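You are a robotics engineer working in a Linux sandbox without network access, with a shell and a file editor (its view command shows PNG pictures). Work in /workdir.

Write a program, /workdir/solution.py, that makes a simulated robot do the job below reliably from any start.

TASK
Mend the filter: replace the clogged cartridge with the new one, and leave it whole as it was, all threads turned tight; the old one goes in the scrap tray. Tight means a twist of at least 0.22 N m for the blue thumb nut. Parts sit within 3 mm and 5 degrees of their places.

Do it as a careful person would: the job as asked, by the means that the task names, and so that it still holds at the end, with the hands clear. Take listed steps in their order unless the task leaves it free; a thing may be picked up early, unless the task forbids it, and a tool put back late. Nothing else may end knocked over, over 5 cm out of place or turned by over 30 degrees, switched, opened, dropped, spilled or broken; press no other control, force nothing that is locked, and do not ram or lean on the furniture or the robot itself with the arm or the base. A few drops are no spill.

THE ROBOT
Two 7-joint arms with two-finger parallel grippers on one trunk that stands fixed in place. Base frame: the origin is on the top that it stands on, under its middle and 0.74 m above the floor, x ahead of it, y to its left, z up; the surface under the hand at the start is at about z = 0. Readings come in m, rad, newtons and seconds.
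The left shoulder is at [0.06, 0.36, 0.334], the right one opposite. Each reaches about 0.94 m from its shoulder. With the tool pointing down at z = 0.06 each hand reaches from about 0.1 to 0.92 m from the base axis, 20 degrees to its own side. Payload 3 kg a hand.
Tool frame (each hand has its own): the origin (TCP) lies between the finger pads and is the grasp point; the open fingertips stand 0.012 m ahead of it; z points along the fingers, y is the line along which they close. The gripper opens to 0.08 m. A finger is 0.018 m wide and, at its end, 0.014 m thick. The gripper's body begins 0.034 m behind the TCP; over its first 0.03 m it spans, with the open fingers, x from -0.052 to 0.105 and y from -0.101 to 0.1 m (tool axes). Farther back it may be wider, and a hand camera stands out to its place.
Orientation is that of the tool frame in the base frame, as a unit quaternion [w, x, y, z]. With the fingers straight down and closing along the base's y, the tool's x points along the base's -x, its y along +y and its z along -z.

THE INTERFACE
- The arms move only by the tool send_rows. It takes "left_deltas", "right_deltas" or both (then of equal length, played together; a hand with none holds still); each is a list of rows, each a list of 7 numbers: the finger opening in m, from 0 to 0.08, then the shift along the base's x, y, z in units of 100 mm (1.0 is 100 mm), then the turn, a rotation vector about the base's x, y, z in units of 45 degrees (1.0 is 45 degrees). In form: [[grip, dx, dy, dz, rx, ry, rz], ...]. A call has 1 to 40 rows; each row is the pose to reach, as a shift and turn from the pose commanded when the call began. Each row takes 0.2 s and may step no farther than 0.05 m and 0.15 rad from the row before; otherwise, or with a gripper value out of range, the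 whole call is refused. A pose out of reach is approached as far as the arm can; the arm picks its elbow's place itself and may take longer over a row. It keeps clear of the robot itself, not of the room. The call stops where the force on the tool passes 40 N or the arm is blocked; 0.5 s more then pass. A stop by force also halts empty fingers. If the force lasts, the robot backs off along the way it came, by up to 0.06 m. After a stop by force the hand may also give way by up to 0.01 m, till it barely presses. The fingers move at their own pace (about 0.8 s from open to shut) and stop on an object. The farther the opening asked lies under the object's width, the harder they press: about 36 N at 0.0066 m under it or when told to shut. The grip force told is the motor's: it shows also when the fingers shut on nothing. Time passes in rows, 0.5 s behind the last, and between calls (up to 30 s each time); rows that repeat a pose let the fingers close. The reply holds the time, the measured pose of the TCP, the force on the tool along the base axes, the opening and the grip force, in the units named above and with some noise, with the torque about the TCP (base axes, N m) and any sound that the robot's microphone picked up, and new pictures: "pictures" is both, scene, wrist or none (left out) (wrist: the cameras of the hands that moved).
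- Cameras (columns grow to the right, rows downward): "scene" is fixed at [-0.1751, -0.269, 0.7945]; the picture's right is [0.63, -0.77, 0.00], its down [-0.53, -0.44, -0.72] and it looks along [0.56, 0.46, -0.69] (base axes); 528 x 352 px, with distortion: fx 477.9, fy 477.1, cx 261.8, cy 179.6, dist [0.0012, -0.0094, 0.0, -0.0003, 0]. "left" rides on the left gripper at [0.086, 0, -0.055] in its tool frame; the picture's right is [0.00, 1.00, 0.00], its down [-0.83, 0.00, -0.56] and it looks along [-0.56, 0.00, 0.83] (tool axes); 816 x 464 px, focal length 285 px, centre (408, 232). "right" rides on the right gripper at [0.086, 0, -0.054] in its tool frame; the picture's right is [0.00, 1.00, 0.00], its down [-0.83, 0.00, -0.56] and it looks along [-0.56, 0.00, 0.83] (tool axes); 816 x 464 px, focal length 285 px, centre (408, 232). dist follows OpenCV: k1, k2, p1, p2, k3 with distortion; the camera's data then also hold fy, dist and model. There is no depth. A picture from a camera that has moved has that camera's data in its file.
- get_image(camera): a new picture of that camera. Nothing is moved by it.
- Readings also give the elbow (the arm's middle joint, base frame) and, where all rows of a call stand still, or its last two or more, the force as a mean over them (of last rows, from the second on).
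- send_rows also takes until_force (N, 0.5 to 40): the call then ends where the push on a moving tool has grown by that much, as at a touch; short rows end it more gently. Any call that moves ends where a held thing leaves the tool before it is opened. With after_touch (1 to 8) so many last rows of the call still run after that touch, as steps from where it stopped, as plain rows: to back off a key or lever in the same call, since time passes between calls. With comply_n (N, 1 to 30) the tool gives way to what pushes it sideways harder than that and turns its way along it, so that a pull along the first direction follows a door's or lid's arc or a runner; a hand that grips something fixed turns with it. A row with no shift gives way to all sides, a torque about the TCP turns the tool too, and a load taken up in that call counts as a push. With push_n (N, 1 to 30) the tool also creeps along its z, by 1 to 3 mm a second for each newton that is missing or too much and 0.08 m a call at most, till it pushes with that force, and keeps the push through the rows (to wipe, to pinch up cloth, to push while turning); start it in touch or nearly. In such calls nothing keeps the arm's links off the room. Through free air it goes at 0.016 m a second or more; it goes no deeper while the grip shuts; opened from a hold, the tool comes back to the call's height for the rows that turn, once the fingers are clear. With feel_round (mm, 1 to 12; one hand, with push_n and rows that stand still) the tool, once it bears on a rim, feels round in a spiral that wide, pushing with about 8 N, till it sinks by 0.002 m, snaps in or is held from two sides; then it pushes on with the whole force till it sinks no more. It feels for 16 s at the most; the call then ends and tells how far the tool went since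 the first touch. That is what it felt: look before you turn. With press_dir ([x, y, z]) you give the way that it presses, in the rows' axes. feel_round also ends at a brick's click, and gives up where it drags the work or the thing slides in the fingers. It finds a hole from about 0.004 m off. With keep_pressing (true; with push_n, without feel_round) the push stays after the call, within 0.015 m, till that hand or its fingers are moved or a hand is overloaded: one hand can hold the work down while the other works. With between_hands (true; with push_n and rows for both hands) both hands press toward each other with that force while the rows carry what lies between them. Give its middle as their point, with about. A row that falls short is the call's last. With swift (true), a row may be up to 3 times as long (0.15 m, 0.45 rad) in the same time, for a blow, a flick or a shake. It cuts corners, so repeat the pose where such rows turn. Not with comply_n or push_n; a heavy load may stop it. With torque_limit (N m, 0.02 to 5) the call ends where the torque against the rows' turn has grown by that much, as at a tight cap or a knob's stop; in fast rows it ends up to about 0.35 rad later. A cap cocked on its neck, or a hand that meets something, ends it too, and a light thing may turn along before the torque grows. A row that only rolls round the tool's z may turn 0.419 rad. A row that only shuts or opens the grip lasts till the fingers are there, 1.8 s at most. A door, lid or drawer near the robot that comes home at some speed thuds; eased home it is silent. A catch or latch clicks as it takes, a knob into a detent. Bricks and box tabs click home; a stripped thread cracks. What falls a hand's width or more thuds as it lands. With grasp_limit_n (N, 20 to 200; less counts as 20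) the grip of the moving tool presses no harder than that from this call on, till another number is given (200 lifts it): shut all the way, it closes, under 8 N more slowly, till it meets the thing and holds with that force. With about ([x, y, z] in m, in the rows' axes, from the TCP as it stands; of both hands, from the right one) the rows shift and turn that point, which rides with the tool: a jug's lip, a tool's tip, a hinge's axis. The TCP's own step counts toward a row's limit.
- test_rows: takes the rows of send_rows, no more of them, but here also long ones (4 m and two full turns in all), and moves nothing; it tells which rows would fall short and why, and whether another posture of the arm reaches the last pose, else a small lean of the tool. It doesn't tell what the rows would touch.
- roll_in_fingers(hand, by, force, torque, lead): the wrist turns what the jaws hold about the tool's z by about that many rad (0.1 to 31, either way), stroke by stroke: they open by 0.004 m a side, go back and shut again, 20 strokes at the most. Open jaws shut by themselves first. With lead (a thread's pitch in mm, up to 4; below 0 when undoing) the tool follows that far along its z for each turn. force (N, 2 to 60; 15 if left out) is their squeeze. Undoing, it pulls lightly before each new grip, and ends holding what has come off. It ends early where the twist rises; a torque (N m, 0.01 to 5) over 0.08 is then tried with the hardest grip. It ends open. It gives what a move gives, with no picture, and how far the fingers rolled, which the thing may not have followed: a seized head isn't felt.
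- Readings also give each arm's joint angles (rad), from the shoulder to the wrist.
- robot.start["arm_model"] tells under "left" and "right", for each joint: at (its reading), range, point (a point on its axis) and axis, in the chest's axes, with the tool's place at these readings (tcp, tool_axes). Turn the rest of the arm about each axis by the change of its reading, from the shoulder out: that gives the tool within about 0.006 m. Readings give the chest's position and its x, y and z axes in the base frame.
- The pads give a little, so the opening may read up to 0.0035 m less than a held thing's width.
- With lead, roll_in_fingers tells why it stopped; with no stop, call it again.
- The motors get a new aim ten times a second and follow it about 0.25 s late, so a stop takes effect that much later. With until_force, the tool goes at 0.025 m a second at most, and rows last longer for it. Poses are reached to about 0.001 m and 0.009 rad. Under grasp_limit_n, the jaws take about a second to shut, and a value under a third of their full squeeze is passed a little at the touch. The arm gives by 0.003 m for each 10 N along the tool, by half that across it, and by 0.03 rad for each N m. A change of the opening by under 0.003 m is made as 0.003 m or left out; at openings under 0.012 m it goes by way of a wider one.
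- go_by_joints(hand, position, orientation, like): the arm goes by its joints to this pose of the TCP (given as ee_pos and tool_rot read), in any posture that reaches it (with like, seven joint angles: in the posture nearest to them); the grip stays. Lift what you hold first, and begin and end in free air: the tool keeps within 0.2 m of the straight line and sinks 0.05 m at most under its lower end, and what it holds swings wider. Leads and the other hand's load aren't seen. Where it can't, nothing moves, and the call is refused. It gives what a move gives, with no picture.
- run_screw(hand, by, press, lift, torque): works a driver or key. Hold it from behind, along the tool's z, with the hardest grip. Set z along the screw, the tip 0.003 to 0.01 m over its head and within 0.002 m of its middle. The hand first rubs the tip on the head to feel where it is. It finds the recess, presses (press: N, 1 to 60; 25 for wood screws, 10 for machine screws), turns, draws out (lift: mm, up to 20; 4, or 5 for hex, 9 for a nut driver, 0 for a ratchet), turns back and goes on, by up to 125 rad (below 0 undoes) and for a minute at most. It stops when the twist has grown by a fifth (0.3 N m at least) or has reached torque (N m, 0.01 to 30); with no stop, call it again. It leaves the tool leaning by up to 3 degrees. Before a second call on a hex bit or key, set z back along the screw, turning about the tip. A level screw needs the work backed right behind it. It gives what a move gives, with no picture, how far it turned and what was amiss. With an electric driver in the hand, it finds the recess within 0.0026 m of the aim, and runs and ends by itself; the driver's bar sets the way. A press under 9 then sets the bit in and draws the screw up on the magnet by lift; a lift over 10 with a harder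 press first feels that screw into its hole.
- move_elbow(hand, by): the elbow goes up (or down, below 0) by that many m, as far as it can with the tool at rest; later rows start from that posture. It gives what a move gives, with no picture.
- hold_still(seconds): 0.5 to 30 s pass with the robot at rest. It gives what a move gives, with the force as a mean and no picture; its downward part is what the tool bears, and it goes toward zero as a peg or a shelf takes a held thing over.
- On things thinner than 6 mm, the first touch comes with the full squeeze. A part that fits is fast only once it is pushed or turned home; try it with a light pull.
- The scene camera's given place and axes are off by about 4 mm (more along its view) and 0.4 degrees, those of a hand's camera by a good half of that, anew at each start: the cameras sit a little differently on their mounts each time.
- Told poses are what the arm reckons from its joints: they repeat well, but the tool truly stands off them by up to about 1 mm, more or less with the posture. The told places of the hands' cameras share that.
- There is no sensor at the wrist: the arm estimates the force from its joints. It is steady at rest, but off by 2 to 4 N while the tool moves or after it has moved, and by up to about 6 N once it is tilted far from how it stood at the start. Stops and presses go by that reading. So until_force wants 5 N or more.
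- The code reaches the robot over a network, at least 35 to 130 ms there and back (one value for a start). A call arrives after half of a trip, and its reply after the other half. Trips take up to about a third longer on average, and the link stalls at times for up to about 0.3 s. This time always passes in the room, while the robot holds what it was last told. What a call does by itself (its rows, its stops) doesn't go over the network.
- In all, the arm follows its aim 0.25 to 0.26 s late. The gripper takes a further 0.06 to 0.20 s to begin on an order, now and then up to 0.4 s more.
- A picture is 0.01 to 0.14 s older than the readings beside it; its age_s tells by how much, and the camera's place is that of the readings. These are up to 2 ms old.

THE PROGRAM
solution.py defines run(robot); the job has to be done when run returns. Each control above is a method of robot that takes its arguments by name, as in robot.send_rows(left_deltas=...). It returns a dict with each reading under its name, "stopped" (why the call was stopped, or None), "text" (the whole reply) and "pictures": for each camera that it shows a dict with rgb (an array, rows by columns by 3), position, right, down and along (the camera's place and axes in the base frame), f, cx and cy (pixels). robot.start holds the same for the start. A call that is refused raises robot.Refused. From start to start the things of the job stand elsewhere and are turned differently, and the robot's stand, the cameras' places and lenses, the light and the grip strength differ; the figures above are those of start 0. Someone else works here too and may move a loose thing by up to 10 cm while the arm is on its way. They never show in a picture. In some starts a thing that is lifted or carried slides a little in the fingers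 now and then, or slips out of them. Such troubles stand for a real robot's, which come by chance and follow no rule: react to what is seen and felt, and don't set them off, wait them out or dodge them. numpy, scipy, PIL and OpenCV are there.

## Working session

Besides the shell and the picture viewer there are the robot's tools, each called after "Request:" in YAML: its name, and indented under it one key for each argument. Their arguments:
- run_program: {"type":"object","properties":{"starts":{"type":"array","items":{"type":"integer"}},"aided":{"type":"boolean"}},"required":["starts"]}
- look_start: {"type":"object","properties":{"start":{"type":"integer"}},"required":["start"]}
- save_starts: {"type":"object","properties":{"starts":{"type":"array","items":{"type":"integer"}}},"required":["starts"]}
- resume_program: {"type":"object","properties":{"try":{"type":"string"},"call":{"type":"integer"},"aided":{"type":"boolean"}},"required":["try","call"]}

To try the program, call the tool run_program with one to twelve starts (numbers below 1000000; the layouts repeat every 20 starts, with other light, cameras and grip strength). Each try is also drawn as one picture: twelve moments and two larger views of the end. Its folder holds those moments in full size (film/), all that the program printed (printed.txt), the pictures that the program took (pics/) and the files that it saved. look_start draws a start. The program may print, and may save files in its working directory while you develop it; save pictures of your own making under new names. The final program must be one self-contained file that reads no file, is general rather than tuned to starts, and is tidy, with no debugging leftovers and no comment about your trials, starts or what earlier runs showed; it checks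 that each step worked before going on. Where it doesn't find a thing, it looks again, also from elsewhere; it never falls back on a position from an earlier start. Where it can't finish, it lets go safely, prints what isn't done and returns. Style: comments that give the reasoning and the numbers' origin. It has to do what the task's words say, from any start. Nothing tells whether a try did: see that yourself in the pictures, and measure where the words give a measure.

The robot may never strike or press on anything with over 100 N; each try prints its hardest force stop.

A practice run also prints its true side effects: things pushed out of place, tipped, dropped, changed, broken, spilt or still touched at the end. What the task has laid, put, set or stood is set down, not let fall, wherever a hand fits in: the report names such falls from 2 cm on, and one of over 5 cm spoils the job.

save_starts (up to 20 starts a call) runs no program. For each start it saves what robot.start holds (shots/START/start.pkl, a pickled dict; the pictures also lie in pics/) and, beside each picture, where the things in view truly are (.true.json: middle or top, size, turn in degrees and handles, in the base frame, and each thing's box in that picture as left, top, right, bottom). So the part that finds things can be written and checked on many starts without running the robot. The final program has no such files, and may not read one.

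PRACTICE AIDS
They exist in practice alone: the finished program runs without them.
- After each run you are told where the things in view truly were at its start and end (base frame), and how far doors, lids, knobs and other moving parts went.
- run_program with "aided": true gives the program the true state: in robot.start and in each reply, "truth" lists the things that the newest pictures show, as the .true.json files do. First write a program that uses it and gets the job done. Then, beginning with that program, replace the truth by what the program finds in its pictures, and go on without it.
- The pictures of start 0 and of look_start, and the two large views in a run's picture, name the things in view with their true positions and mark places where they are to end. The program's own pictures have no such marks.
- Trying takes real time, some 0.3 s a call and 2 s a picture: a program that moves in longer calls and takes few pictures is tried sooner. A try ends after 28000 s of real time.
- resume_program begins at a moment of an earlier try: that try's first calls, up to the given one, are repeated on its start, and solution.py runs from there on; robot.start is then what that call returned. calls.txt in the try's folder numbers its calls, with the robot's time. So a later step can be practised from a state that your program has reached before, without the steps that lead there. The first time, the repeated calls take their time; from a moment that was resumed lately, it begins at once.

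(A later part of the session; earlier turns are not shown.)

```bash
cd /workdir && cat dev/p2.py
```

```text
# ---------------------------------------------------------------- the hand's shape and reach
SHOULDERS = {'left': np.array([.06, .36, .334]), 'right': np.array([.06, -.36, .334])}
RIGHTMOST = {'left': -.22, 'right': -.52}    # the right hand waits beyond the one, a wall stands at the other
SENSE = {'left': -1, 'right': 1}
OPEN = .08
DOWN = np.diag([-1., 1., -1.])         # the tool's axes with the fingers straight down
WRIST_STOPS = (-3.648, 2.077)          # the last joint's range, from the arm model
WRIST_FREE = WRIST_STOPS + np.array([.5, -.5])
YAWS = np.radians(np.arange(-180, 180, 15))


class Setback(Exception):
    """A step didn't work out. The job takes stock and goes on from what it finds."""


class Blocked(Setback):
    """The arm met something, or a pose was out of its reach."""


class Lost(Exception):
    """A part can't be found or gripped, so the job can't go on."""


def wrap(angle):
    return (angle + np.pi) % (2 * np.pi) - np.pi


def bearing(point, side='right'):
    out = point[..., :2] - SHOULDERS[side][:2]
    return np.arctan2(out[..., 1], out[..., 0])


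def wrist_angle(tcp, yaw, side):
    """The last joint's angle, give or take 0.5 rad. The left arm's joints count the other way round."""
    middle = np.mean(WRIST_STOPS)
    return middle + wrap(SENSE[side] * (bearing(tcp, side) - yaw) - middle)


def within_arm(point, nearest, farthest, side='right'):
    """The place, at such a distance from the shoulder as seen from above, that is nearest to a point."""
    shoulder = SHOULDERS[side][:2]
    return shoulder + unit(point[:2] - shoulder) * np.clip(np.hypot(*(point[:2] - shoulder)), nearest, farthest)


def tool_axes(yaw, tilt=0., sway=0.):
    """Fingers down, tilted about their closing line (camera side up), swayed across it, then turned."""
    yaw, tilt, sway = np.broadcast_arrays(yaw, tilt, sway)
    lean = Rotation.from_rotvec(np.stack([sway, tilt, 0 * yaw], -1))
    return (Rotation.from_rotvec(yaw[..., None] * UP) * lean).as_matrix() @ DOWN


def tool_angles(axes):
    """The inverse of tool_axes: (yaw, tilt, sway)."""
    whole = Rotation.from_matrix(axes @ DOWN)
    yaw = wrap(2 * np.arctan2(*whole.as_quat().T[2:]))
    sway, tilt, _ = (Rotation.from_rotvec(-yaw[..., None] * UP) * whole).as_rotvec().T
    return np.array([yaw, tilt, sway])


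def in_base(hold, tcp, axes):
    """A pose that is given in the tool frame, in the base frame."""
    return np.concatenate([tcp + hold[..., :3] @ axes.T, hold[..., 3:] @ axes.T], -1)


def in_tool(pose, tcp, axes):
    return np.r_[(pose[:3] - tcp) @ axes, pose[3:] @ axes]


def hand_boxes(opening):
    """The finger pads, the fingers and the gripper's body, as corners (low, high) in the tool frame."""
    half = opening / 2
    return np.array([[(-.009, -half - .016, -.012), (.009, half + .016, .012)],
                     [(-.012, -half - .032, -.034), (.012, half + .032, -.012)],
                     [(-.052, -.101, -.26), (.105, .101, -.034)]])


def hand_corners(opening):
    return np.vstack([grid(*box.T) for box in hand_boxes(opening)])


def wrist_place(tcp, axes, side):
    """The wrist lies 0.207 m behind the TCP and 0.088 m off the tool's axis (arm model)."""
    along = axes[..., 2]
    back = SHOULDERS[side] - tcp
    return tcp - .207 * along + .088 * unit(back - np.sum(back * along, -1, keepdims=True) * along)


def reachable(tcp, axes, side):
    """Whether the arm can hold these poses, and lift the hand from there to above the rod."""
    wrists = [wrist_place(tcp + lift * UP, axes, side) for lift in (0, .08, .16)]
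    spans = np.linalg.norm(np.array(wrists) - SHOULDERS[side], axis=-1)
    angle = wrist_angle(tcp, tool_angles(axes)[0], side)
    # The elbow's stops leave the wrist 0.235 to 0.69 m from the shoulder.
    return (spans.min(0) > .235) & (spans.max(0) < .692) & (angle > WRIST_FREE[0]) & (angle < WRIST_FREE[1])


class Arm:
    """One arm: its latest readings, and the pose that it was last sent to (aim, aim_axes)."""

    def __init__(self, robot, side):
        self.robot, self.side, self.grip = robot, side, OPEN
        self.read(robot.start)
        self.aim, self.aim_axes = self.tcp, self.axes

    def read(self, reply):
        def value(name):
            return np.array(reply[f'{self.side}_{name}'], float)

        self.tcp = value('ee_pos')
        self.axes = Rotation.from_quat(np.roll(value('tool_rot'), -1)).as_matrix()
        self.force, self.torque = value('contact_force'), value('torque')
        self.opening, self.wrist = float(value('gripper_width')), value('joint angles')[6]

    def send(self, shifts, turns, **options):
        """Send rows. Returns whether they ended at a touch or twist that the options watch for."""
        rows = np.column_stack([np.full(len(shifts), self.grip), np.divide(shifts, .1), np.divide(turns, np.pi / 4)])
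        try:
            reply = self.robot.send_rows(**{f'{self.side}_deltas': rows.tolist()}, pictures='none', **options)
        except self.robot.Refused as why:
            raise Blocked(why)
        self.read(reply)
        stop = reply['stopped'] or ''
        if 'asked' in stop and 'until_force' in options and np.abs(turns).max() < .02:
            way = unit(shifts[-1])    # after a touch the aim stays on the rows' line
            self.aim = self.aim + way * ((self.tcp - self.aim) @ way)
        elif stop or 'push_n' in options:
            self.aim, self.aim_axes = self.tcp, self.axes
        else:
            self.aim = self.aim + shifts[-1]
            self.aim_axes = Rotation.from_rotvec(turns[-1]).as_matrix() @ self.aim_axes
        astray = Rotation.from_matrix(self.axes @ self.aim_axes.T).magnitude()
        if np.linalg.norm(self.tcp - self.aim) > .008 or astray > .06:
            self.aim, self.aim_axes = self.tcp, self.axes
            raise Blocked('the arm fell short')
        if 'left the tool' in stop or self.grip == 0 and self.is_empty():
            raise Setback('the fingers are empty')
        if stop and not options:
            raise Blocked(stop)
        return bool(stop)

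    def is_empty(self):
        return self.opening < .02    # the narrowest part is 0.033 m wide

    def move(self, tcp, axes=None, step=.035, rest=0, **options):
        """Go straight to a pose, by step a row. Returns whether a touch ended the move."""
        start, angles = self.aim, tool_angles(self.aim_axes)
        change = np.zeros(3) if axes is None else wrap(tool_angles(axes) - angles)
        if abs(change[0]) > .3:    # turn the long way round where the short way meets the wrist's stop
            sense, swing = SENSE[self.side], wrap(bearing(tcp, self.side) - bearing(start, self.side))
            wrist = self.wrist + sense * (swing - change[0])
            change[0] += sense * 2 * np.pi * np.round((wrist - np.mean(WRIST_STOPS)) / (2 * np.pi))
        count = int(np.ceil(max(np.linalg.norm(tcp - start) / step, np.linalg.norm(change) / .12, 1)))
        shares = np.minimum(np.arange(1, count + rest + 1) / count, 1)
        rows = 40 if np.linalg.norm(change) < 2.8 else 23    # a call's turn stays under half a turn
        for part in np.array_split(shares[:, None], -(-len(shares) // rows)):
            turns = Rotation.from_matrix(tool_axes(*(angles + change * part).T) @ self.aim_axes.T).as_rotvec()
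            if self.send(start + (tcp - start) * part - self.aim, turns, **options):
                return True
        return False

    def go(self, tcp, axes=None, **options):
        """A move through free air, which has to arrive."""
        if self.move(tcp, axes, **options):
            raise Blocked('the hand met something on its way')

    def rise(self, height, **options):
        self.go(np.r_[self.aim[:2], height], **options)

    def lower(self, tcp):
        """Go down among the things. Watching the force keeps the speed under 0.025 m/s."""
        self.go(tcp, step=.005, until_force=10)

    def lower_exactly(self, tcp):
        """Friction in the joints leaves the tool up to 1 mm off its aim. Make up for that on the
        last 8 mm, while still going down, since a joint that turns back sticks anew."""
        axes = self.aim_axes
        self.lower(tcp + .008 * UP)
        for height in (.004, 0):
            self.aim = np.r_[(self.aim[:2] + 2 * self.tcp[:2]) / 3, self.aim[2]]
            self.aim_axes = Rotation.from_matrix([self.aim_axes, self.axes]).mean().as_matrix()
            self.go(tcp + height * UP, axes, step=.002, until_force=10)

    def roll(self, angle, rise=0., pace=.41, **options):
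        """Turn the upright tool about its own axis, anticlockwise as seen from above."""
        count = int(np.ceil(abs(angle) / pace)) or 1
        shares = np.arange(1, count + 1)[:, None] / count
        return self.send(shares * rise * UP, shares * -angle * self.aim_axes[:, 2], **options)

    def jaws(self, opening):
        self.grip = min(opening, OPEN)
        self.send(np.zeros((1, 3)), np.zeros((1, 3)))


# ---------------------------------------------------------------- what stands where
class Bench:
    """What has been seen: the board, tray and head as (x, y, yaw), and the parts' poses."""

    def __init__(self):
        self.board = self.tray = self.head = None
        self.stack = [OLD, PLATE, DOME, NUT]    # the parts on the rod, from the lowest up
        self.poses = {}                         # has no entry for a part that is held or missing
        self.spoilt = []                        # plans that the arm could not carry out

    def move_head(self, place):
        self.head = place
        for part in self.stack:
            self.poses.setdefault(part, standing(part, place, part.seat))[:2] = place[:2]

    def take(self, part):
        """Strike a part off. Returns where it was."""
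        self.stack = [other for other in self.stack if other is not part]
        return self.poses.pop(part)

    def without(self, part):
        """The bench as it will be once that part is lifted."""
        other = copy(self)
        other.poses = dict(self.poses)
        other.take(part)
        return other

    def loose_parts(self):
        return [part for part in self.poses if part not in self.stack]

    def level(self, xy):
        """The height of what a thing would rest on at these places."""
        inside = [within(xy, *area) for area in
                  ((self.head, BASE_HALF), (self.tray, TRAY_HALF), (self.board, BOARD_HALF))]
        return np.select(inside, [BASE_TOP, TRAY_FLOOR, BOARD_TOP], 0.)

    def resting(self, part, pose):
        """The nearest pose in which a part stands on an end or lies on its side."""
        if abs(unit(pose[3:])[2]) > .6:
            return np.r_[pose[:2], self.level(pose) + part.height / 2, np.sign(pose[5]) * UP]
        return np.r_[pose[:2], self.level(pose) + part.radius, unit(pose[3:] * [1, 1, 0])]

    def head_shapes(self):
        """The head's base plate, pipes, cup and rod, each as the points of a convex shape."""
        pipes = [rectangle_outline(self.head, (.012, .075), height, 8)[0] for height in (.03, .055)]
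        return [rectangle_outline(self.head, BASE_HALF, BASE_TOP, 12)[0], np.vstack(pipes),
                post(self.head, *CUP[1]), post(self.head, ROD_RADIUS, ROD_TOP)]

    def obstacles(self, without=(), at_rod=False):
        """Points on all that the hand has to miss. At the rod, a part's grip depth keeps it off that."""
        at_rod = at_rod or any(part in self.stack for part in without)
        shapes = self.head_shapes()[:3 if at_rod else 4]
        shapes += [hull(part, pose) for part, pose in self.poses.items()
                   if part not in without and not (at_rod and part in self.stack)]
        # The robot keeps its hands about 0.12 m from the axes of the arms' pedestals.
        shapes += [post(shoulder, .125, .06) + .07 * UP for shoulder in SHOULDERS.values()]
        return np.vstack(shapes + [rectangle_outline(self.tray, TRAY_HALF, TRAY_RIM, 12)[0]])

    def room(self, tcp, axes, opening, obstacles, side='right'):
        """The hand's least clearance at each of these poses; below 0 where it can't be."""
        corners = tcp[:, None] + hand_corners(opening) @ axes.swapaxes(1, 2)
        x, y, z = np.moveaxis(corners, 2, 0)
        wrist = wrist_place(tcp, axes, side)
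        above = z - self.level(corners)
        limits = [
            # The leaflet leans back from 0.17 m behind the board's middle, up to the wall at 0.36 m.
            (self.board[0] + np.minimum(.17 + .7 * z, .36) - x).min(1),
            y.min(1) - RIGHTMOST[side],
            2 * above[:, 8:].min(1),
            # The wrist's housing is 0.075 m in radius. The robot keeps its middle 0.1 m from
            # the trunk's axis and 0.21 m from the other shoulder.
            wrist[:, 2] - .1,
            np.hypot(*wrist[:, :2].T) - .13,
            np.hypot(*(wrist - SHOULDERS[side] * [1, -1, 1])[:, :2].T) - .215]
        room = np.min(limits, 0)
        room[(above.min(1) < .0005) | ~reachable(tcp, axes, side)] = -1
        for plan in self.spoilt:    # within 0.03 m and 22 degrees, a pose would fare no better
            room[(np.linalg.norm(tcp - plan.tcp, axis=1) < .03) & (np.sum(axes * plan.axes, (1, 2)) > 2.85)] = -1
        for rows in np.array_split(np.flatnonzero(room > 0), 1 + len(room) // 200):
            local = (obstacles - tcp[rows, None]) @ axes[rows]
            gaps = [np.linalg.norm(local - np.clip(local, *box), axis=2) for box in hand_boxes(opening)]
            gaps.append(np.linalg.norm(obstacles - wrist[rows, None], axis=2) - .075)
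            room[rows] = np.minimum(room[rows], np.min(gaps, (0, 2), initial=1))
        return room

    def in_tray(self, part):
        if part not in self.poses or self.tray is None:
            return False
        points = hull(part, self.poses[part])
        return within(points, self.tray, TRAY_HALF, -.002).all() and points[:, 2].min() < TRAY_FLOOR + .008


def post(xy, radius, height):
    """Points on an upright cylinder that stands on the table."""
    return hull(NUT._replace(radius=radius, height=height), np.r_[xy[:2], height / 2, UP])


# ---------------------------------------------------------------- planning
# A hold is a part's pose in the tool frame. The fingers always close across the part's axis.
Plan = namedtuple('Plan', 'tcp axes')
TILTS = np.radians(np.arange(-90, 91, 7.5))
MOST_TILT = np.radians(64)    # beyond that the wrist comes down on the table
LEAST_ROOM = .003             # the pictures and the arm are each good to about 1 mm
AMPLE_ROOM = .025
END_GRIP = .012               # how far from its end a long part is held when it lies
UPRIGHT, LYING, UPTURNED = range(3)


def gape(part):
    """The opening with which the fingers go round a part."""
    return min(OPEN, 2 * part.radius + .022)


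def upright_tilt(hold):
    """The tool's tilt at which a held part stands upright."""
    return np.arctan2(hold[3], -hold[5])


def fits_over_rod(hold):
    """Whether a part that is held so can go on the rod, with the head in the camera's view."""
    return np.radians(-20) < upright_tilt(hold) < np.radians(48)


def grip_depth(part, tilt):
    """The part's depth, or less where the rod's tip would come within 1.5 mm of the gripper's body."""
    proud = ROD_TOP - part.seat - part.height
    return np.minimum(part.depth, (.0325 - ROD_RADIUS * np.abs(np.sin(tilt))) / np.maximum(np.cos(tilt), .1) - proud)


def lowest(points, axes):
    """The height over the TCP of the lowest of some points that ride with the tool."""
    return (axes[..., 2, :] @ points.T).min(-1)


def grasps(bench, part, obstacles):
    """All the grips of a part for which the hand has room, best first, as (plan, hold)."""
    pose, options = bench.poses[part], []
    spin, lean = grid(YAWS, TILTS).T
    for axis in (pose[3:], -pose[3:]):
        stands = axis[2] > .9
        across = unit(np.cross(axis, [1., 0, 0] if abs(axis[2]) > .9 else UP))
        axes = np.column_stack([np.cross(across, axis), across, axis]) @ tool_axes(spin, lean)
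        along = part.height / 2 - grip_depth(part, lean) if stands else max(0, part.height / 2 - END_GRIP) + 0 * lean
        usable = axes[:, 2, 2] < -np.cos(MOST_TILT)
        tcp, axes = (pose[:3] + along[:, None] * axis)[usable], axes[usable]
        # Tilted fingers reach lower: grip that much higher, by 5 mm at the most.
        tips = tcp[:, 2] + lowest(hand_corners(gape(part))[:8], axes)
        tcp[:, 2] += np.clip(hull(part, pose)[:, 2].min() + .0015 - tips, 0, .005)
        room = bench.room(tcp, axes, gape(part), obstacles)
        yaw, tilt, sway = tool_angles(axes)
        awkward = .002 * np.abs(yaw) + .02 * np.sqrt(np.hypot(tilt - part.tilt * stands, 2 * sway))
        seen = np.r_[pose[:3], pose[3:] if part in ONE_WAY else axis]
        options += [(min(room[i], AMPLE_ROOM) - awkward[i], Plan(tcp[i], axes[i]), in_tool(seen, tcp[i], axes[i]))
                    for i in np.flatnonzero(room > LEAST_ROOM)]
    return [option[1:] for option in sorted(options, key=lambda option: -option[0])]


def placement(bench, part, hold, stance=UPRIGHT, into_tray=False, keep_clear=(), side='right'):
    """The best plan for setting a held part down in that stance, or None."""
    tilt = min(wrap(upright_tilt(hold) + np.array([-1, 1]) * stance * np.pi / 2), key=abs)
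    if part.height < part.radius and stance == UPRIGHT and tilt < np.radians(95):
        tilt = min(tilt, np.pi / 4)    # a flat part that is let go on its edge, at a slant, tips over flat
    if abs(tilt) > MOST_TILT:
        return None
    area, half, level = (bench.tray, TRAY_HALF, TRAY_FLOOR) if into_tray else (bench.board, BOARD_HALF, BOARD_TOP)
    extent = (np.hypot(part.radius, part.height / 2) if stance == LYING else part.radius) + .014
    offsets = grid(*(np.arange(-(n := (h - extent) // .012), n + 1) * .012 for h in half))
    spots = area[:2] + offsets @ np.array(plan_axes(area[2]))[:, :2]
    obstacles = bench.obstacles()
    gaps = np.linalg.norm(spots[:, None] - np.vstack([obstacles, *keep_clear])[:, :2], axis=2).min(1) - extent
    free = (bench.level(spots) == level) & (gaps > 0)
    if not free.any():
        return None
    index, yaw = grid(np.flatnonzero(free), YAWS).T
    spots, gaps = spots[index.astype(int)], gaps[index.astype(int)]
    axes = tool_axes(yaw, tilt)
    foot = np.minimum(lowest(hull(part, hold), axes), lowest(hand_corners(OPEN)[:8], axes) - .001)
    tcp = np.column_stack([spots - (axes @ hold[:3])[:, :2], level - foot])
    room = bench.room(tcp, axes, gape(part), obstacles, side)
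    if side == 'left':    # the right hand has to fetch it from there
        room = np.minimum(room, bench.room(tcp, axes, gape(part), obstacles))
    if stance == LYING and not into_tray:    # it is laid down so that it can be stood up next
        top = axes @ hold[3:]
        grip = tcp + axes @ hold[:3] + top * max(0, part.height / 2 - END_GRIP)
        leaning = tool_axes(np.arctan2(top[:, 1], top[:, 0]), np.pi / 4)
        room = np.minimum(room, bench.room(grip + .003 * UP, leaning, gape(part), obstacles))
    home = bench.tray if into_tray else bench.head
    score = np.minimum(np.minimum(room, gaps), AMPLE_ROOM) - .002 * np.abs(yaw) - .03 * np.hypot(*(spots - home[:2]).T)
    score -= .1 * np.maximum(spots[:, 0] - bench.board[0] - .06, 0)    # rather not next to the leaflet
    best = np.argmax(np.where(room > LEAST_ROOM, score, -1))
    return Plan(tcp[best], axes[best]) if room[best] > LEAST_ROOM else None


def footprint(plan):
    """Points that cover the hand's body at a pose."""
    return plan.tcp + grid(np.linspace(-.052, .105, 7), np.linspace(-.1, .1, 9), [-.034]) @ plan.axes.T
```

```bash
cd /workdir && sed -n 1,390p dev/p3.py
```

```text
# ---------------------------------------------------------------- looking
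SEEN = .33    # fit quality: a thing that is there scores 0.45 or more, chance 0.25 or less


def end_shift(part, pose, other):
    """How far a part's ends lie from where they were."""
    swing = (unit(pose[3:]) - unit(other[3:])) * part.height / 2
    return max(np.linalg.norm(pose[:3] - other[:3] + side * swing) for side in (-1, 1))


def fit_at_rest(part, views, pose):
    """Fit a part that rests within a few mm of pose. Returns its pose and the fit's quality."""
    swing = .03 if abs(pose[5]) < .999 else 1e-4
    found, quality = refine(views, part_model(part), pose, (.003, .003, .001, swing, swing, swing))
    return np.r_[found[:2], pose[2], unit(found[3:])], quality


def track(part, view, pose, least=SEEN):
    """The exact pose of a part that is still where it was, else None."""
    found, quality = fit_at_rest(part, [view], pose)
    return found if quality > least and end_shift(part, found, pose) < .006 else None


def right_way_up(part, views, pose):
    """A standing part's outline is much the same either way up. What tells is its last mark, the
    dome's hole or the nut's collar: that scores over 0.5 where it is, and under 0.1 where it isn't."""
    if part not in ONE_WAY or abs(pose[5]) < .9:
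        return pose

    def mark(pose, eye, count):
        return [column[-(count // 3):] for column in part_model(part)(pose, eye, count)]

    axis = pose[3:] * np.sign(pose[5]) * part.marks[-1][2]
    mark_up, mark_down = (fit_at_rest(part, views, np.r_[pose[:3], way * axis])[0] for way in (1, -1))
    return mark_up if refine(views, mark, mark_up, [.001] * 3 + [.01] * 3, (2, 1.5))[1] > .25 else mark_down


def slipped(hold, axes, slip):
    """A hold after a slip between the pads: (down, aside, across the pads, swing about their line)."""
    across = np.array([0., 1., 0.])
    down = unit(-axes[2] * (1 - across))
    swing = Rotation.from_rotvec(slip[..., 3:] * across)
    shift = slip[..., :3] @ np.array([down, np.cross(down, across), across])
    return np.concatenate([swing.apply(hold[:3]) + shift, swing.apply(hold[3:])], -1)


class Eyes:
    """Finds the things with the right hand's camera and keeps the bench up to date."""

    def __init__(self, hand, bench):
        self.hand, self.arm, self.bench = hand, hand.arm, bench
        self.mount = np.zeros(6)

    def look(self):
        reply = self.arm.robot.get_image(camera=self.arm.side)
        opening = self.arm.opening + (.005 if self.hand.part else 0)    # the pads give round a held part
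        return View(reply['pictures'][self.arm.side], self.arm.tcp, opening, self.mount)

    def look_at(self, point, height=.21, yaw=0.):
        """Look down on a point, from as near above it as the upright hand gets clear of the walls."""
        tcp = np.r_[within_arm(point, .32, .72), height]
        tcp[:2] = min(tcp[0], self.bench.board[0] + .17), max(tcp[1], -.37)
        off = point[:2] - tcp[:2]
        if np.hypot(*off) > .03:    # the camera looks 34 degrees ahead: turn it toward the point
            yaw = np.arctan2(off[1], off[0])
        wrist = np.clip(wrist_angle(tcp, yaw, 'right'), *WRIST_FREE)
        try:
            self.hand.travel(Plan(tcp, tool_axes(bearing(tcp) - wrist)))
        except Blocked as why:
            print(f'Looking from where the hand got to: {why}.')
        return self.look()

    def lookouts(self, first=None):
        """Pictures from above a likely place, then of the whole board from three sides."""
        if first is not None:
            yield self.look_at(first, .26)
        along = plan_axes(self.bench.board[2])[1][:2]
        for turn in (-.8, .8, 2.2):
            for offset in (-.1, .1, -.25, .28):
                point = within_arm(self.bench.board[:2] + offset * along, .32, .72)
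                yield self.look_at(point, .32, bearing(point) + turn)

    def flat_guesses(self, step):
        """Places on the board and up to 0.13 m round it, short of the leaflet with its pictures of the parts."""
        xy = grid(np.arange(.08, self.bench.board[0] + .2, step), np.arange(-.55, .75, step))
        return xy[within(xy, self.bench.board, BOARD_HALF, -.13)]

    def survey(self):
        """Find the board and the whole filter on it, and calibrate the camera on the filter."""
        guesses = grid(np.arange(.2, .55, .01), np.arange(-.3, .45, .01), np.arange(-.35, .36, .035))
        for y in (.09, -.05, .25):
            self.arm.go(np.array([.3, y, .33]), tool_axes(0.), rest=1)
            view = self.look()
            board, quality = best_fit([view], board_model, scan(view, board_model, guesses, 4, 8), (.01, .01, .03))
            if quality > SEEN:
                break
        else:
            raise Setback('the board is not to be seen')
        self.bench.board = board
        self.find_head(view)
        self.calibrate()
        view.remount(self.mount)
        self.bench.board = refine([view], board_model, board, (.003, .003, .01))[0]
        self.find_tray(view)

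    def calibrate(self):
        """The camera sits up to some mm off its told place. Pictures of one thing from opposite
        sides and two heights show by how much, since the error turns with the hand."""
        head, model = self.bench.head, self.head_as_seen()
        views = [self.look_at(head, height, bearing(head) + turn)
                 for height, turn in ((.3, -1.5), (.3, 1.6), (.205, 1.6), (.205, .05), (.205, -1.5))]
        found, _ = refine(views, model, np.r_[head, np.zeros(6)], [.005, .005, .03] + [.003] * 3 + [.005] * 3,
                          (14, 11, 9, 7, 5, 4, 3, 2, 1.5, 1.5), free_mount=True)
        if min(refine([view], model, found[:3], [1e-5] * 3, [1.5])[1] for view in views) < SEEN:
            raise Setback('the pictures of the filter disagree')
        self.mount = found[3:]
        self.bench.move_head(found[:3])

    def find_flat(self, name, model, last, view, yaws, tint=None):
        """Find the head or the tray: where it was last, else anywhere, else from elsewhere."""
        for view in chain([view], self.lookouts(last)):
            if last is not None:
                place, quality = refine([view], model, last, (.003, .003, .03))
                if quality > SEEN:
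                    return place
            xy = self.flat_guesses(.007)
            guesses = np.vstack([np.column_stack([xy, np.full(len(xy), yaw)]) for yaw in yaws])
            place, quality = best_fit([view], model, scan(view, model, guesses, 2.2, 6), (.005, .005, .1))
            if quality > SEEN and (tint is None or view.tint(model(place, view.eye, 8)[0]) > tint):
                return place
        raise Setback(f'the {name} is not to be seen')

    def head_as_seen(self):
        stack = self.bench.stack
        return head_model(*stack[2:] or stack)    # the dome blurs what is in it

    def find_head(self, view):
        yaws = np.radians(np.arange(-90, 90, 7.5))
        self.bench.move_head(self.find_flat('filter', self.head_as_seen(), self.bench.head, view, yaws))

    def find_tray(self, view):
        yaws = np.radians(np.arange(-45, 45, 7.5))
        self.bench.tray = self.find_flat('tray', tray_model, self.bench.tray, view, yaws, tint=.6)    # it is red

    def on_rod(self, part, view):
        """The pose of a part that sits on the rod at any height, or None."""
        model, head = part_model(part), self.bench.head
        guesses = np.array([standing(part, head, foot) for foot in np.arange(part.seat - .002, ROD_TOP, .001)])
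        pose, quality = best_fit([view], model, scan(view, model, guesses, 2, 3),
                                 (.0005, .0005, .003, .003, .003, 1e-4))
        low, high = part.tint
        if quality > SEEN and low < view.tint(hull(part, pose, .8)) < high:
            return np.r_[pose[:3], UP]
        return None

    def hide_others(self, view, part, nearer_than=np.inf):
        shapes = self.bench.head_shapes() + [hull(p, pose) for p, pose in self.bench.poses.items() if p is not part]
        for points in shapes:
            if np.linalg.norm(points - view.eye, axis=1).min() < nearer_than:
                view.hide(points)

    def candidates(self, part, view):
        """Poses, best first, at which a part may stand or lie in this picture."""
        self.hide_others(view, part)
        model, fits = part_model(part), []
        ends = [UP, -UP] if part in ONE_WAY else [UP]
        sides = plan_axes(np.radians(np.arange(0, 180, 9)))[0]
        for step, height, axes in ((.0035, part.height / 2, ends), (.005, part.radius, sides)):
            xy = self.flat_guesses(step)
            middles = np.column_stack([xy, self.bench.level(xy) + height])
            middles = middles[view.free[view.cells(view.pixels(middles))] > 0]
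            middles = middles[np.linalg.norm(middles - view.eye, axis=1) < .48]    # farther off it is too small
            if len(middles):
                guesses = np.vstack([np.hstack([middles, np.tile(axis, (len(middles), 1))]) for axis in axes])
                fits += [refine([view], model, guess, (.004, .004, .003, .1, .1, .1))
                         for guess in scan(view, model, guesses, 1.8, 10, .015)]
        low, high = part.tint
        return [pose for pose, quality in sorted(fits, key=lambda fit: -fit[1])
                if quality > SEEN - .05 and low < view.tint(hull(part, pose, .8)) < high]

    def confirm(self, part, guess):
        """Take a closer look at a candidate from two sides. Returns its pose, or None."""
        views = [self.look_at(guess, yaw=bearing(guess) + turn) for turn in (-.8, .9)]
        for view in views:
            self.hide_others(view, part, np.linalg.norm(guess[:3] - view.eye) - part.radius)
        fits = []
        for way in (1, -1) if part in ONE_WAY else (np.copysign(1, guess[5]),):
            pose, quality = refine(views, part_model(part), np.r_[guess[:3], way * unit(guess[3:])],
                                   (.005, .005, .004, .1, .1, .1), (9, 7, 5, 3, 2, 1.5))
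            # A part seldom leans on something, and such a fit has more freedom: it has to be clearly better.
            fits += [(np.r_[pose[:3], unit(pose[3:])], quality - .12),
                     fit_at_rest(part, views, self.bench.resting(part, pose))]
        pose, quality = max(fits, key=lambda fit: fit[1])
        return right_way_up(part, views, pose) if quality > SEEN else None

    def search(self, part, last):
        """Look for a part that isn't where it was: first on the rod, then all over the bench."""
        bench = self.bench
        if last is not None and np.hypot(*(last[:2] - bench.head[:2])) < .06:
            pose = self.on_rod(part, self.look_at(bench.head))
            if pose is not None:
                bench.poses[part] = pose
                bench.stack.append(part)
                return
        rejected = []
        for view in self.lookouts(last):
            fresh = [guess for guess in self.candidates(part, view)
                     if sum(end_shift(part, guess, other) < .015 for other in rejected) < 2]
            for guess in fresh[:3]:
                pose = self.confirm(part, guess)
                if pose is not None:
                    bench.poses[part] = pose
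                    return
                rejected.append(guess)

    def check_hold(self):
        """See how the held part really sits in the fingers, for it may have slid. Returns the picture."""
        view, part, hold = self.look(), self.hand.part, self.hand.hold

        def model(slip, eye, count):
            return part_model(part)(in_base(slipped(hold, view.tool, slip), view.tcp, view.tool), eye, count)

        # From so near, one picture hardly tells a shift aside from a slide down. A part mostly stays
        # put or slides straight down, so the freer a fit is, the better it has to be.
        slides = grid(np.arange(0, .021, .002), [0], [0], [0])
        swings = grid(np.arange(-.004, .021, .002), np.arange(-.008, .009, .002), [0], np.arange(-.6, .61, .05))
        trials = ((slides[:1], (.0005, .0004, .0003, .005), 0),
                  (slides, (.002, .0004, .0003, .005), .05),
                  (scan(view, model, swings, 3, 3), (.003, .003, .0003, .05), .17))
        fits = [(best_fit([view], model, guesses, spread), handicap) for guesses, spread, handicap in trials]
        (slip, quality), _ = max(fits, key=lambda fit: fit[0][1] - fit[1])
        if quality > SEEN - .05:
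            self.hand.hold = slipped(hold, view.tool, slip)
        if part is not DOME:    # the camera sees through that
            view.hide(hull(part, self.hand.pose()))
        return view


# ---------------------------------------------------------------- handling
class Hand:
    """One hand, the part that it holds, and the plan that it set out for last."""

    def __init__(self, robot, side):
        self.arm = Arm(robot, side)
        self.part = self.hold = self.plan = None

    def pose(self):
        return in_base(self.hold, self.arm.tcp, self.arm.axes)

    def foot_height(self):
        return self.pose()[2] - self.part.height / 2

    def clear_height(self, axes):
        """The TCP's height at which the hand and its load pass 0.015 m over the rod."""
        points = hand_corners(OPEN)
        if self.part:
            points = np.vstack([points, hull(self.part, self.hold)])
        return ROD_TOP + .015 - lowest(points, axes)

    def rise_clear(self, *axes):
        """Go straight up to where the hand is clear, as it is turned now and with these axes."""
        height = max(self.clear_height(turned) for turned in (self.arm.aim_axes, *axes))
        if self.arm.aim[2] < height - .005:
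            self.arm.rise(height, step=.02)
        return height

    def travel(self, plan):
        """Go up, and across to above the plan's place."""
        arm, legs = self.arm, [plan]
        yaws, tilts, sways = np.transpose([tool_angles(arm.aim_axes), tool_angles(plan.axes)])
        if np.hypot(tilts, sways).max() > .3 and abs(yaws[1] - yaws[0]) > .8:
            # A tilted hand would sweep a wide circle: turn it upright, half way and well within reach.
            middle = within_arm((arm.aim + plan.tcp) / 2, .4, .62, arm.side)
            legs = [Plan(middle, tool_axes(yaw)) for yaw in yaws] + legs
        height = self.rise_clear(*(leg.axes for leg in legs))
        self.plan = plan
        if not self.part:
            arm.grip = OPEN
        for leg in legs:
            arm.go(np.r_[leg.tcp[:2], max(height, plan.tcp[2])], leg.axes, rest=int(leg is plan))

    def grip(self, part, hold):
        """Shut the fingers, which centre the part between them and square it."""
        self.arm.jaws(0.)
        if abs(self.arm.opening - 2 * part.radius + .002) > .0045:    # the pads give by up to 3.5 mm
            raise Setback(f'the fingers did not close round the {part.name}')
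        self.part, self.hold = part, np.r_[hold[:3] * [1, 0, 1], unit(hold[3:] * [1, 0, 1])]

    def carrying(self, foot, yaw):
        """The plan that holds the part upright with its foot there, with the tool at that yaw."""
        axes = tool_axes(yaw, upright_tilt(self.hold))
        return Plan(foot + self.part.height / 2 * UP - axes @ self.hold[:3], axes)

    def touch_down(self, plan):
        """Lower the part till it bears. One that has slid in the fingers does so up to 0.016 m early."""
        arm = self.arm
        touched = (arm.move(plan.tcp + .012 * UP, step=.005, until_force=8)
                   or arm.move(plan.tcp - .008 * UP, step=.002, until_force=6))
        if not touched or arm.tcp[2] > plan.tcp[2] + .016:
            raise Blocked(f'the {self.part.name} did not come to rest where it should')

    def let_go(self):
        """Open the fingers round the part. Returns its pose."""
        part, pose = self.part, self.pose()
        self.part = self.hold = None
        self.arm.jaws(gape(part))
        return pose

    def note_loss(self):
        """If the fingers have lost their part, return it with the pose that it should have."""
        if not self.part or not self.arm.is_empty():
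            return {}
        lost = {self.part: self.pose()}
        self.part = self.hold = None
        return lost


# ---------------------------------------------------------------- the job
WHOLE = [NEW, PLATE, DOME, NUT]
THREAD_START = .163            # the nut's foot, where it lies loose on the rod's thread
STROKE = np.radians(300)       # of the wrist's 328 degrees
STROKE_RISE = .00104           # an M8 thread's pitch of 1.25 mm, over one stroke
TIGHT = .45                    # N m: twice what is asked, as the reading is rough; the head turns at 0.7
MOST_STEPS = 80                # the job takes 15 steps, and a setback about 4 more
MOST_BLOCKS = 8                # an arm that is blocked again and again had better stop
# Each hand waits beside the board on its own side; they meet over its near edge.
WAITING = {'left': np.array([.36, .68, .32]), 'right': np.array([.36, -.39, .32])}
MEETING = np.array([.38, 0, .33])


class Job:
    def __init__(self, robot):
        self.bench, self.hand, self.helper = Bench(), Hand(robot, 'right'), Hand(robot, 'left')
        self.arm, self.eyes = self.hand.arm, Eyes(self.hand, self.bench)
        self.sound = 0                # how many parts of WHOLE have been seen to sit right
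        self.missing = {NEW: None}    # parts to look for, each with the place where it was last
        self.doubt = False            # whether things may have moved since they were seen

    # ------------------------------------------------------------ the order of the work
    def run(self):
        blocks = 0
        for _ in range(MOST_STEPS):
            try:
                if self.step():
                    return True
            except Setback as why:
                print(f'Setback: {why}.')
                self.doubt = True
                if isinstance(why, Blocked):
                    self.bench.spoilt += [hand.plan for hand in (self.hand, self.helper) if hand.plan]
                    blocks += 1
                    if blocks == MOST_BLOCKS:
                        break
        return False

    def step(self):
        """Do the one thing that the state of the work calls for. Returns True when all is done."""
        bench, stack = self.bench, self.bench.stack
        if bench.tray is None:
            self.arm.rise(.32)    # out from under the shelf
            self.park_helper()
            self.eyes.survey()
        elif self.doubt:
            self.take_stock()
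        elif self.missing:
            self.find_missing()
        elif stack == WHOLE[:self.sound + 1] and len(stack) > self.sound and self.finish(stack[-1]):
            self.sound += 1
        elif len(stack) > self.sound:
            self.take_off(stack[-1])
        elif not bench.in_tray(OLD):
            self.scrap()
        elif self.sound < len(WHOLE):
            self.put_on(WHOLE[self.sound])
        else:
            self.eyes.find_tray(self.eyes.look_at(bench.tray, .26))
            self.look_over(OLD)
            return bench.in_tray(OLD)
        return False

    def park_helper(self):
        """The left hand goes round its own pedestal to where it waits."""
        arm, place = self.helper.arm, WAITING['left']
        if np.linalg.norm(arm.tcp - place) > .02:
            arm.rise(place[2])
            for point in (np.array([.44, .36, place[2]]), place):
                arm.go(point, DOWN)
```

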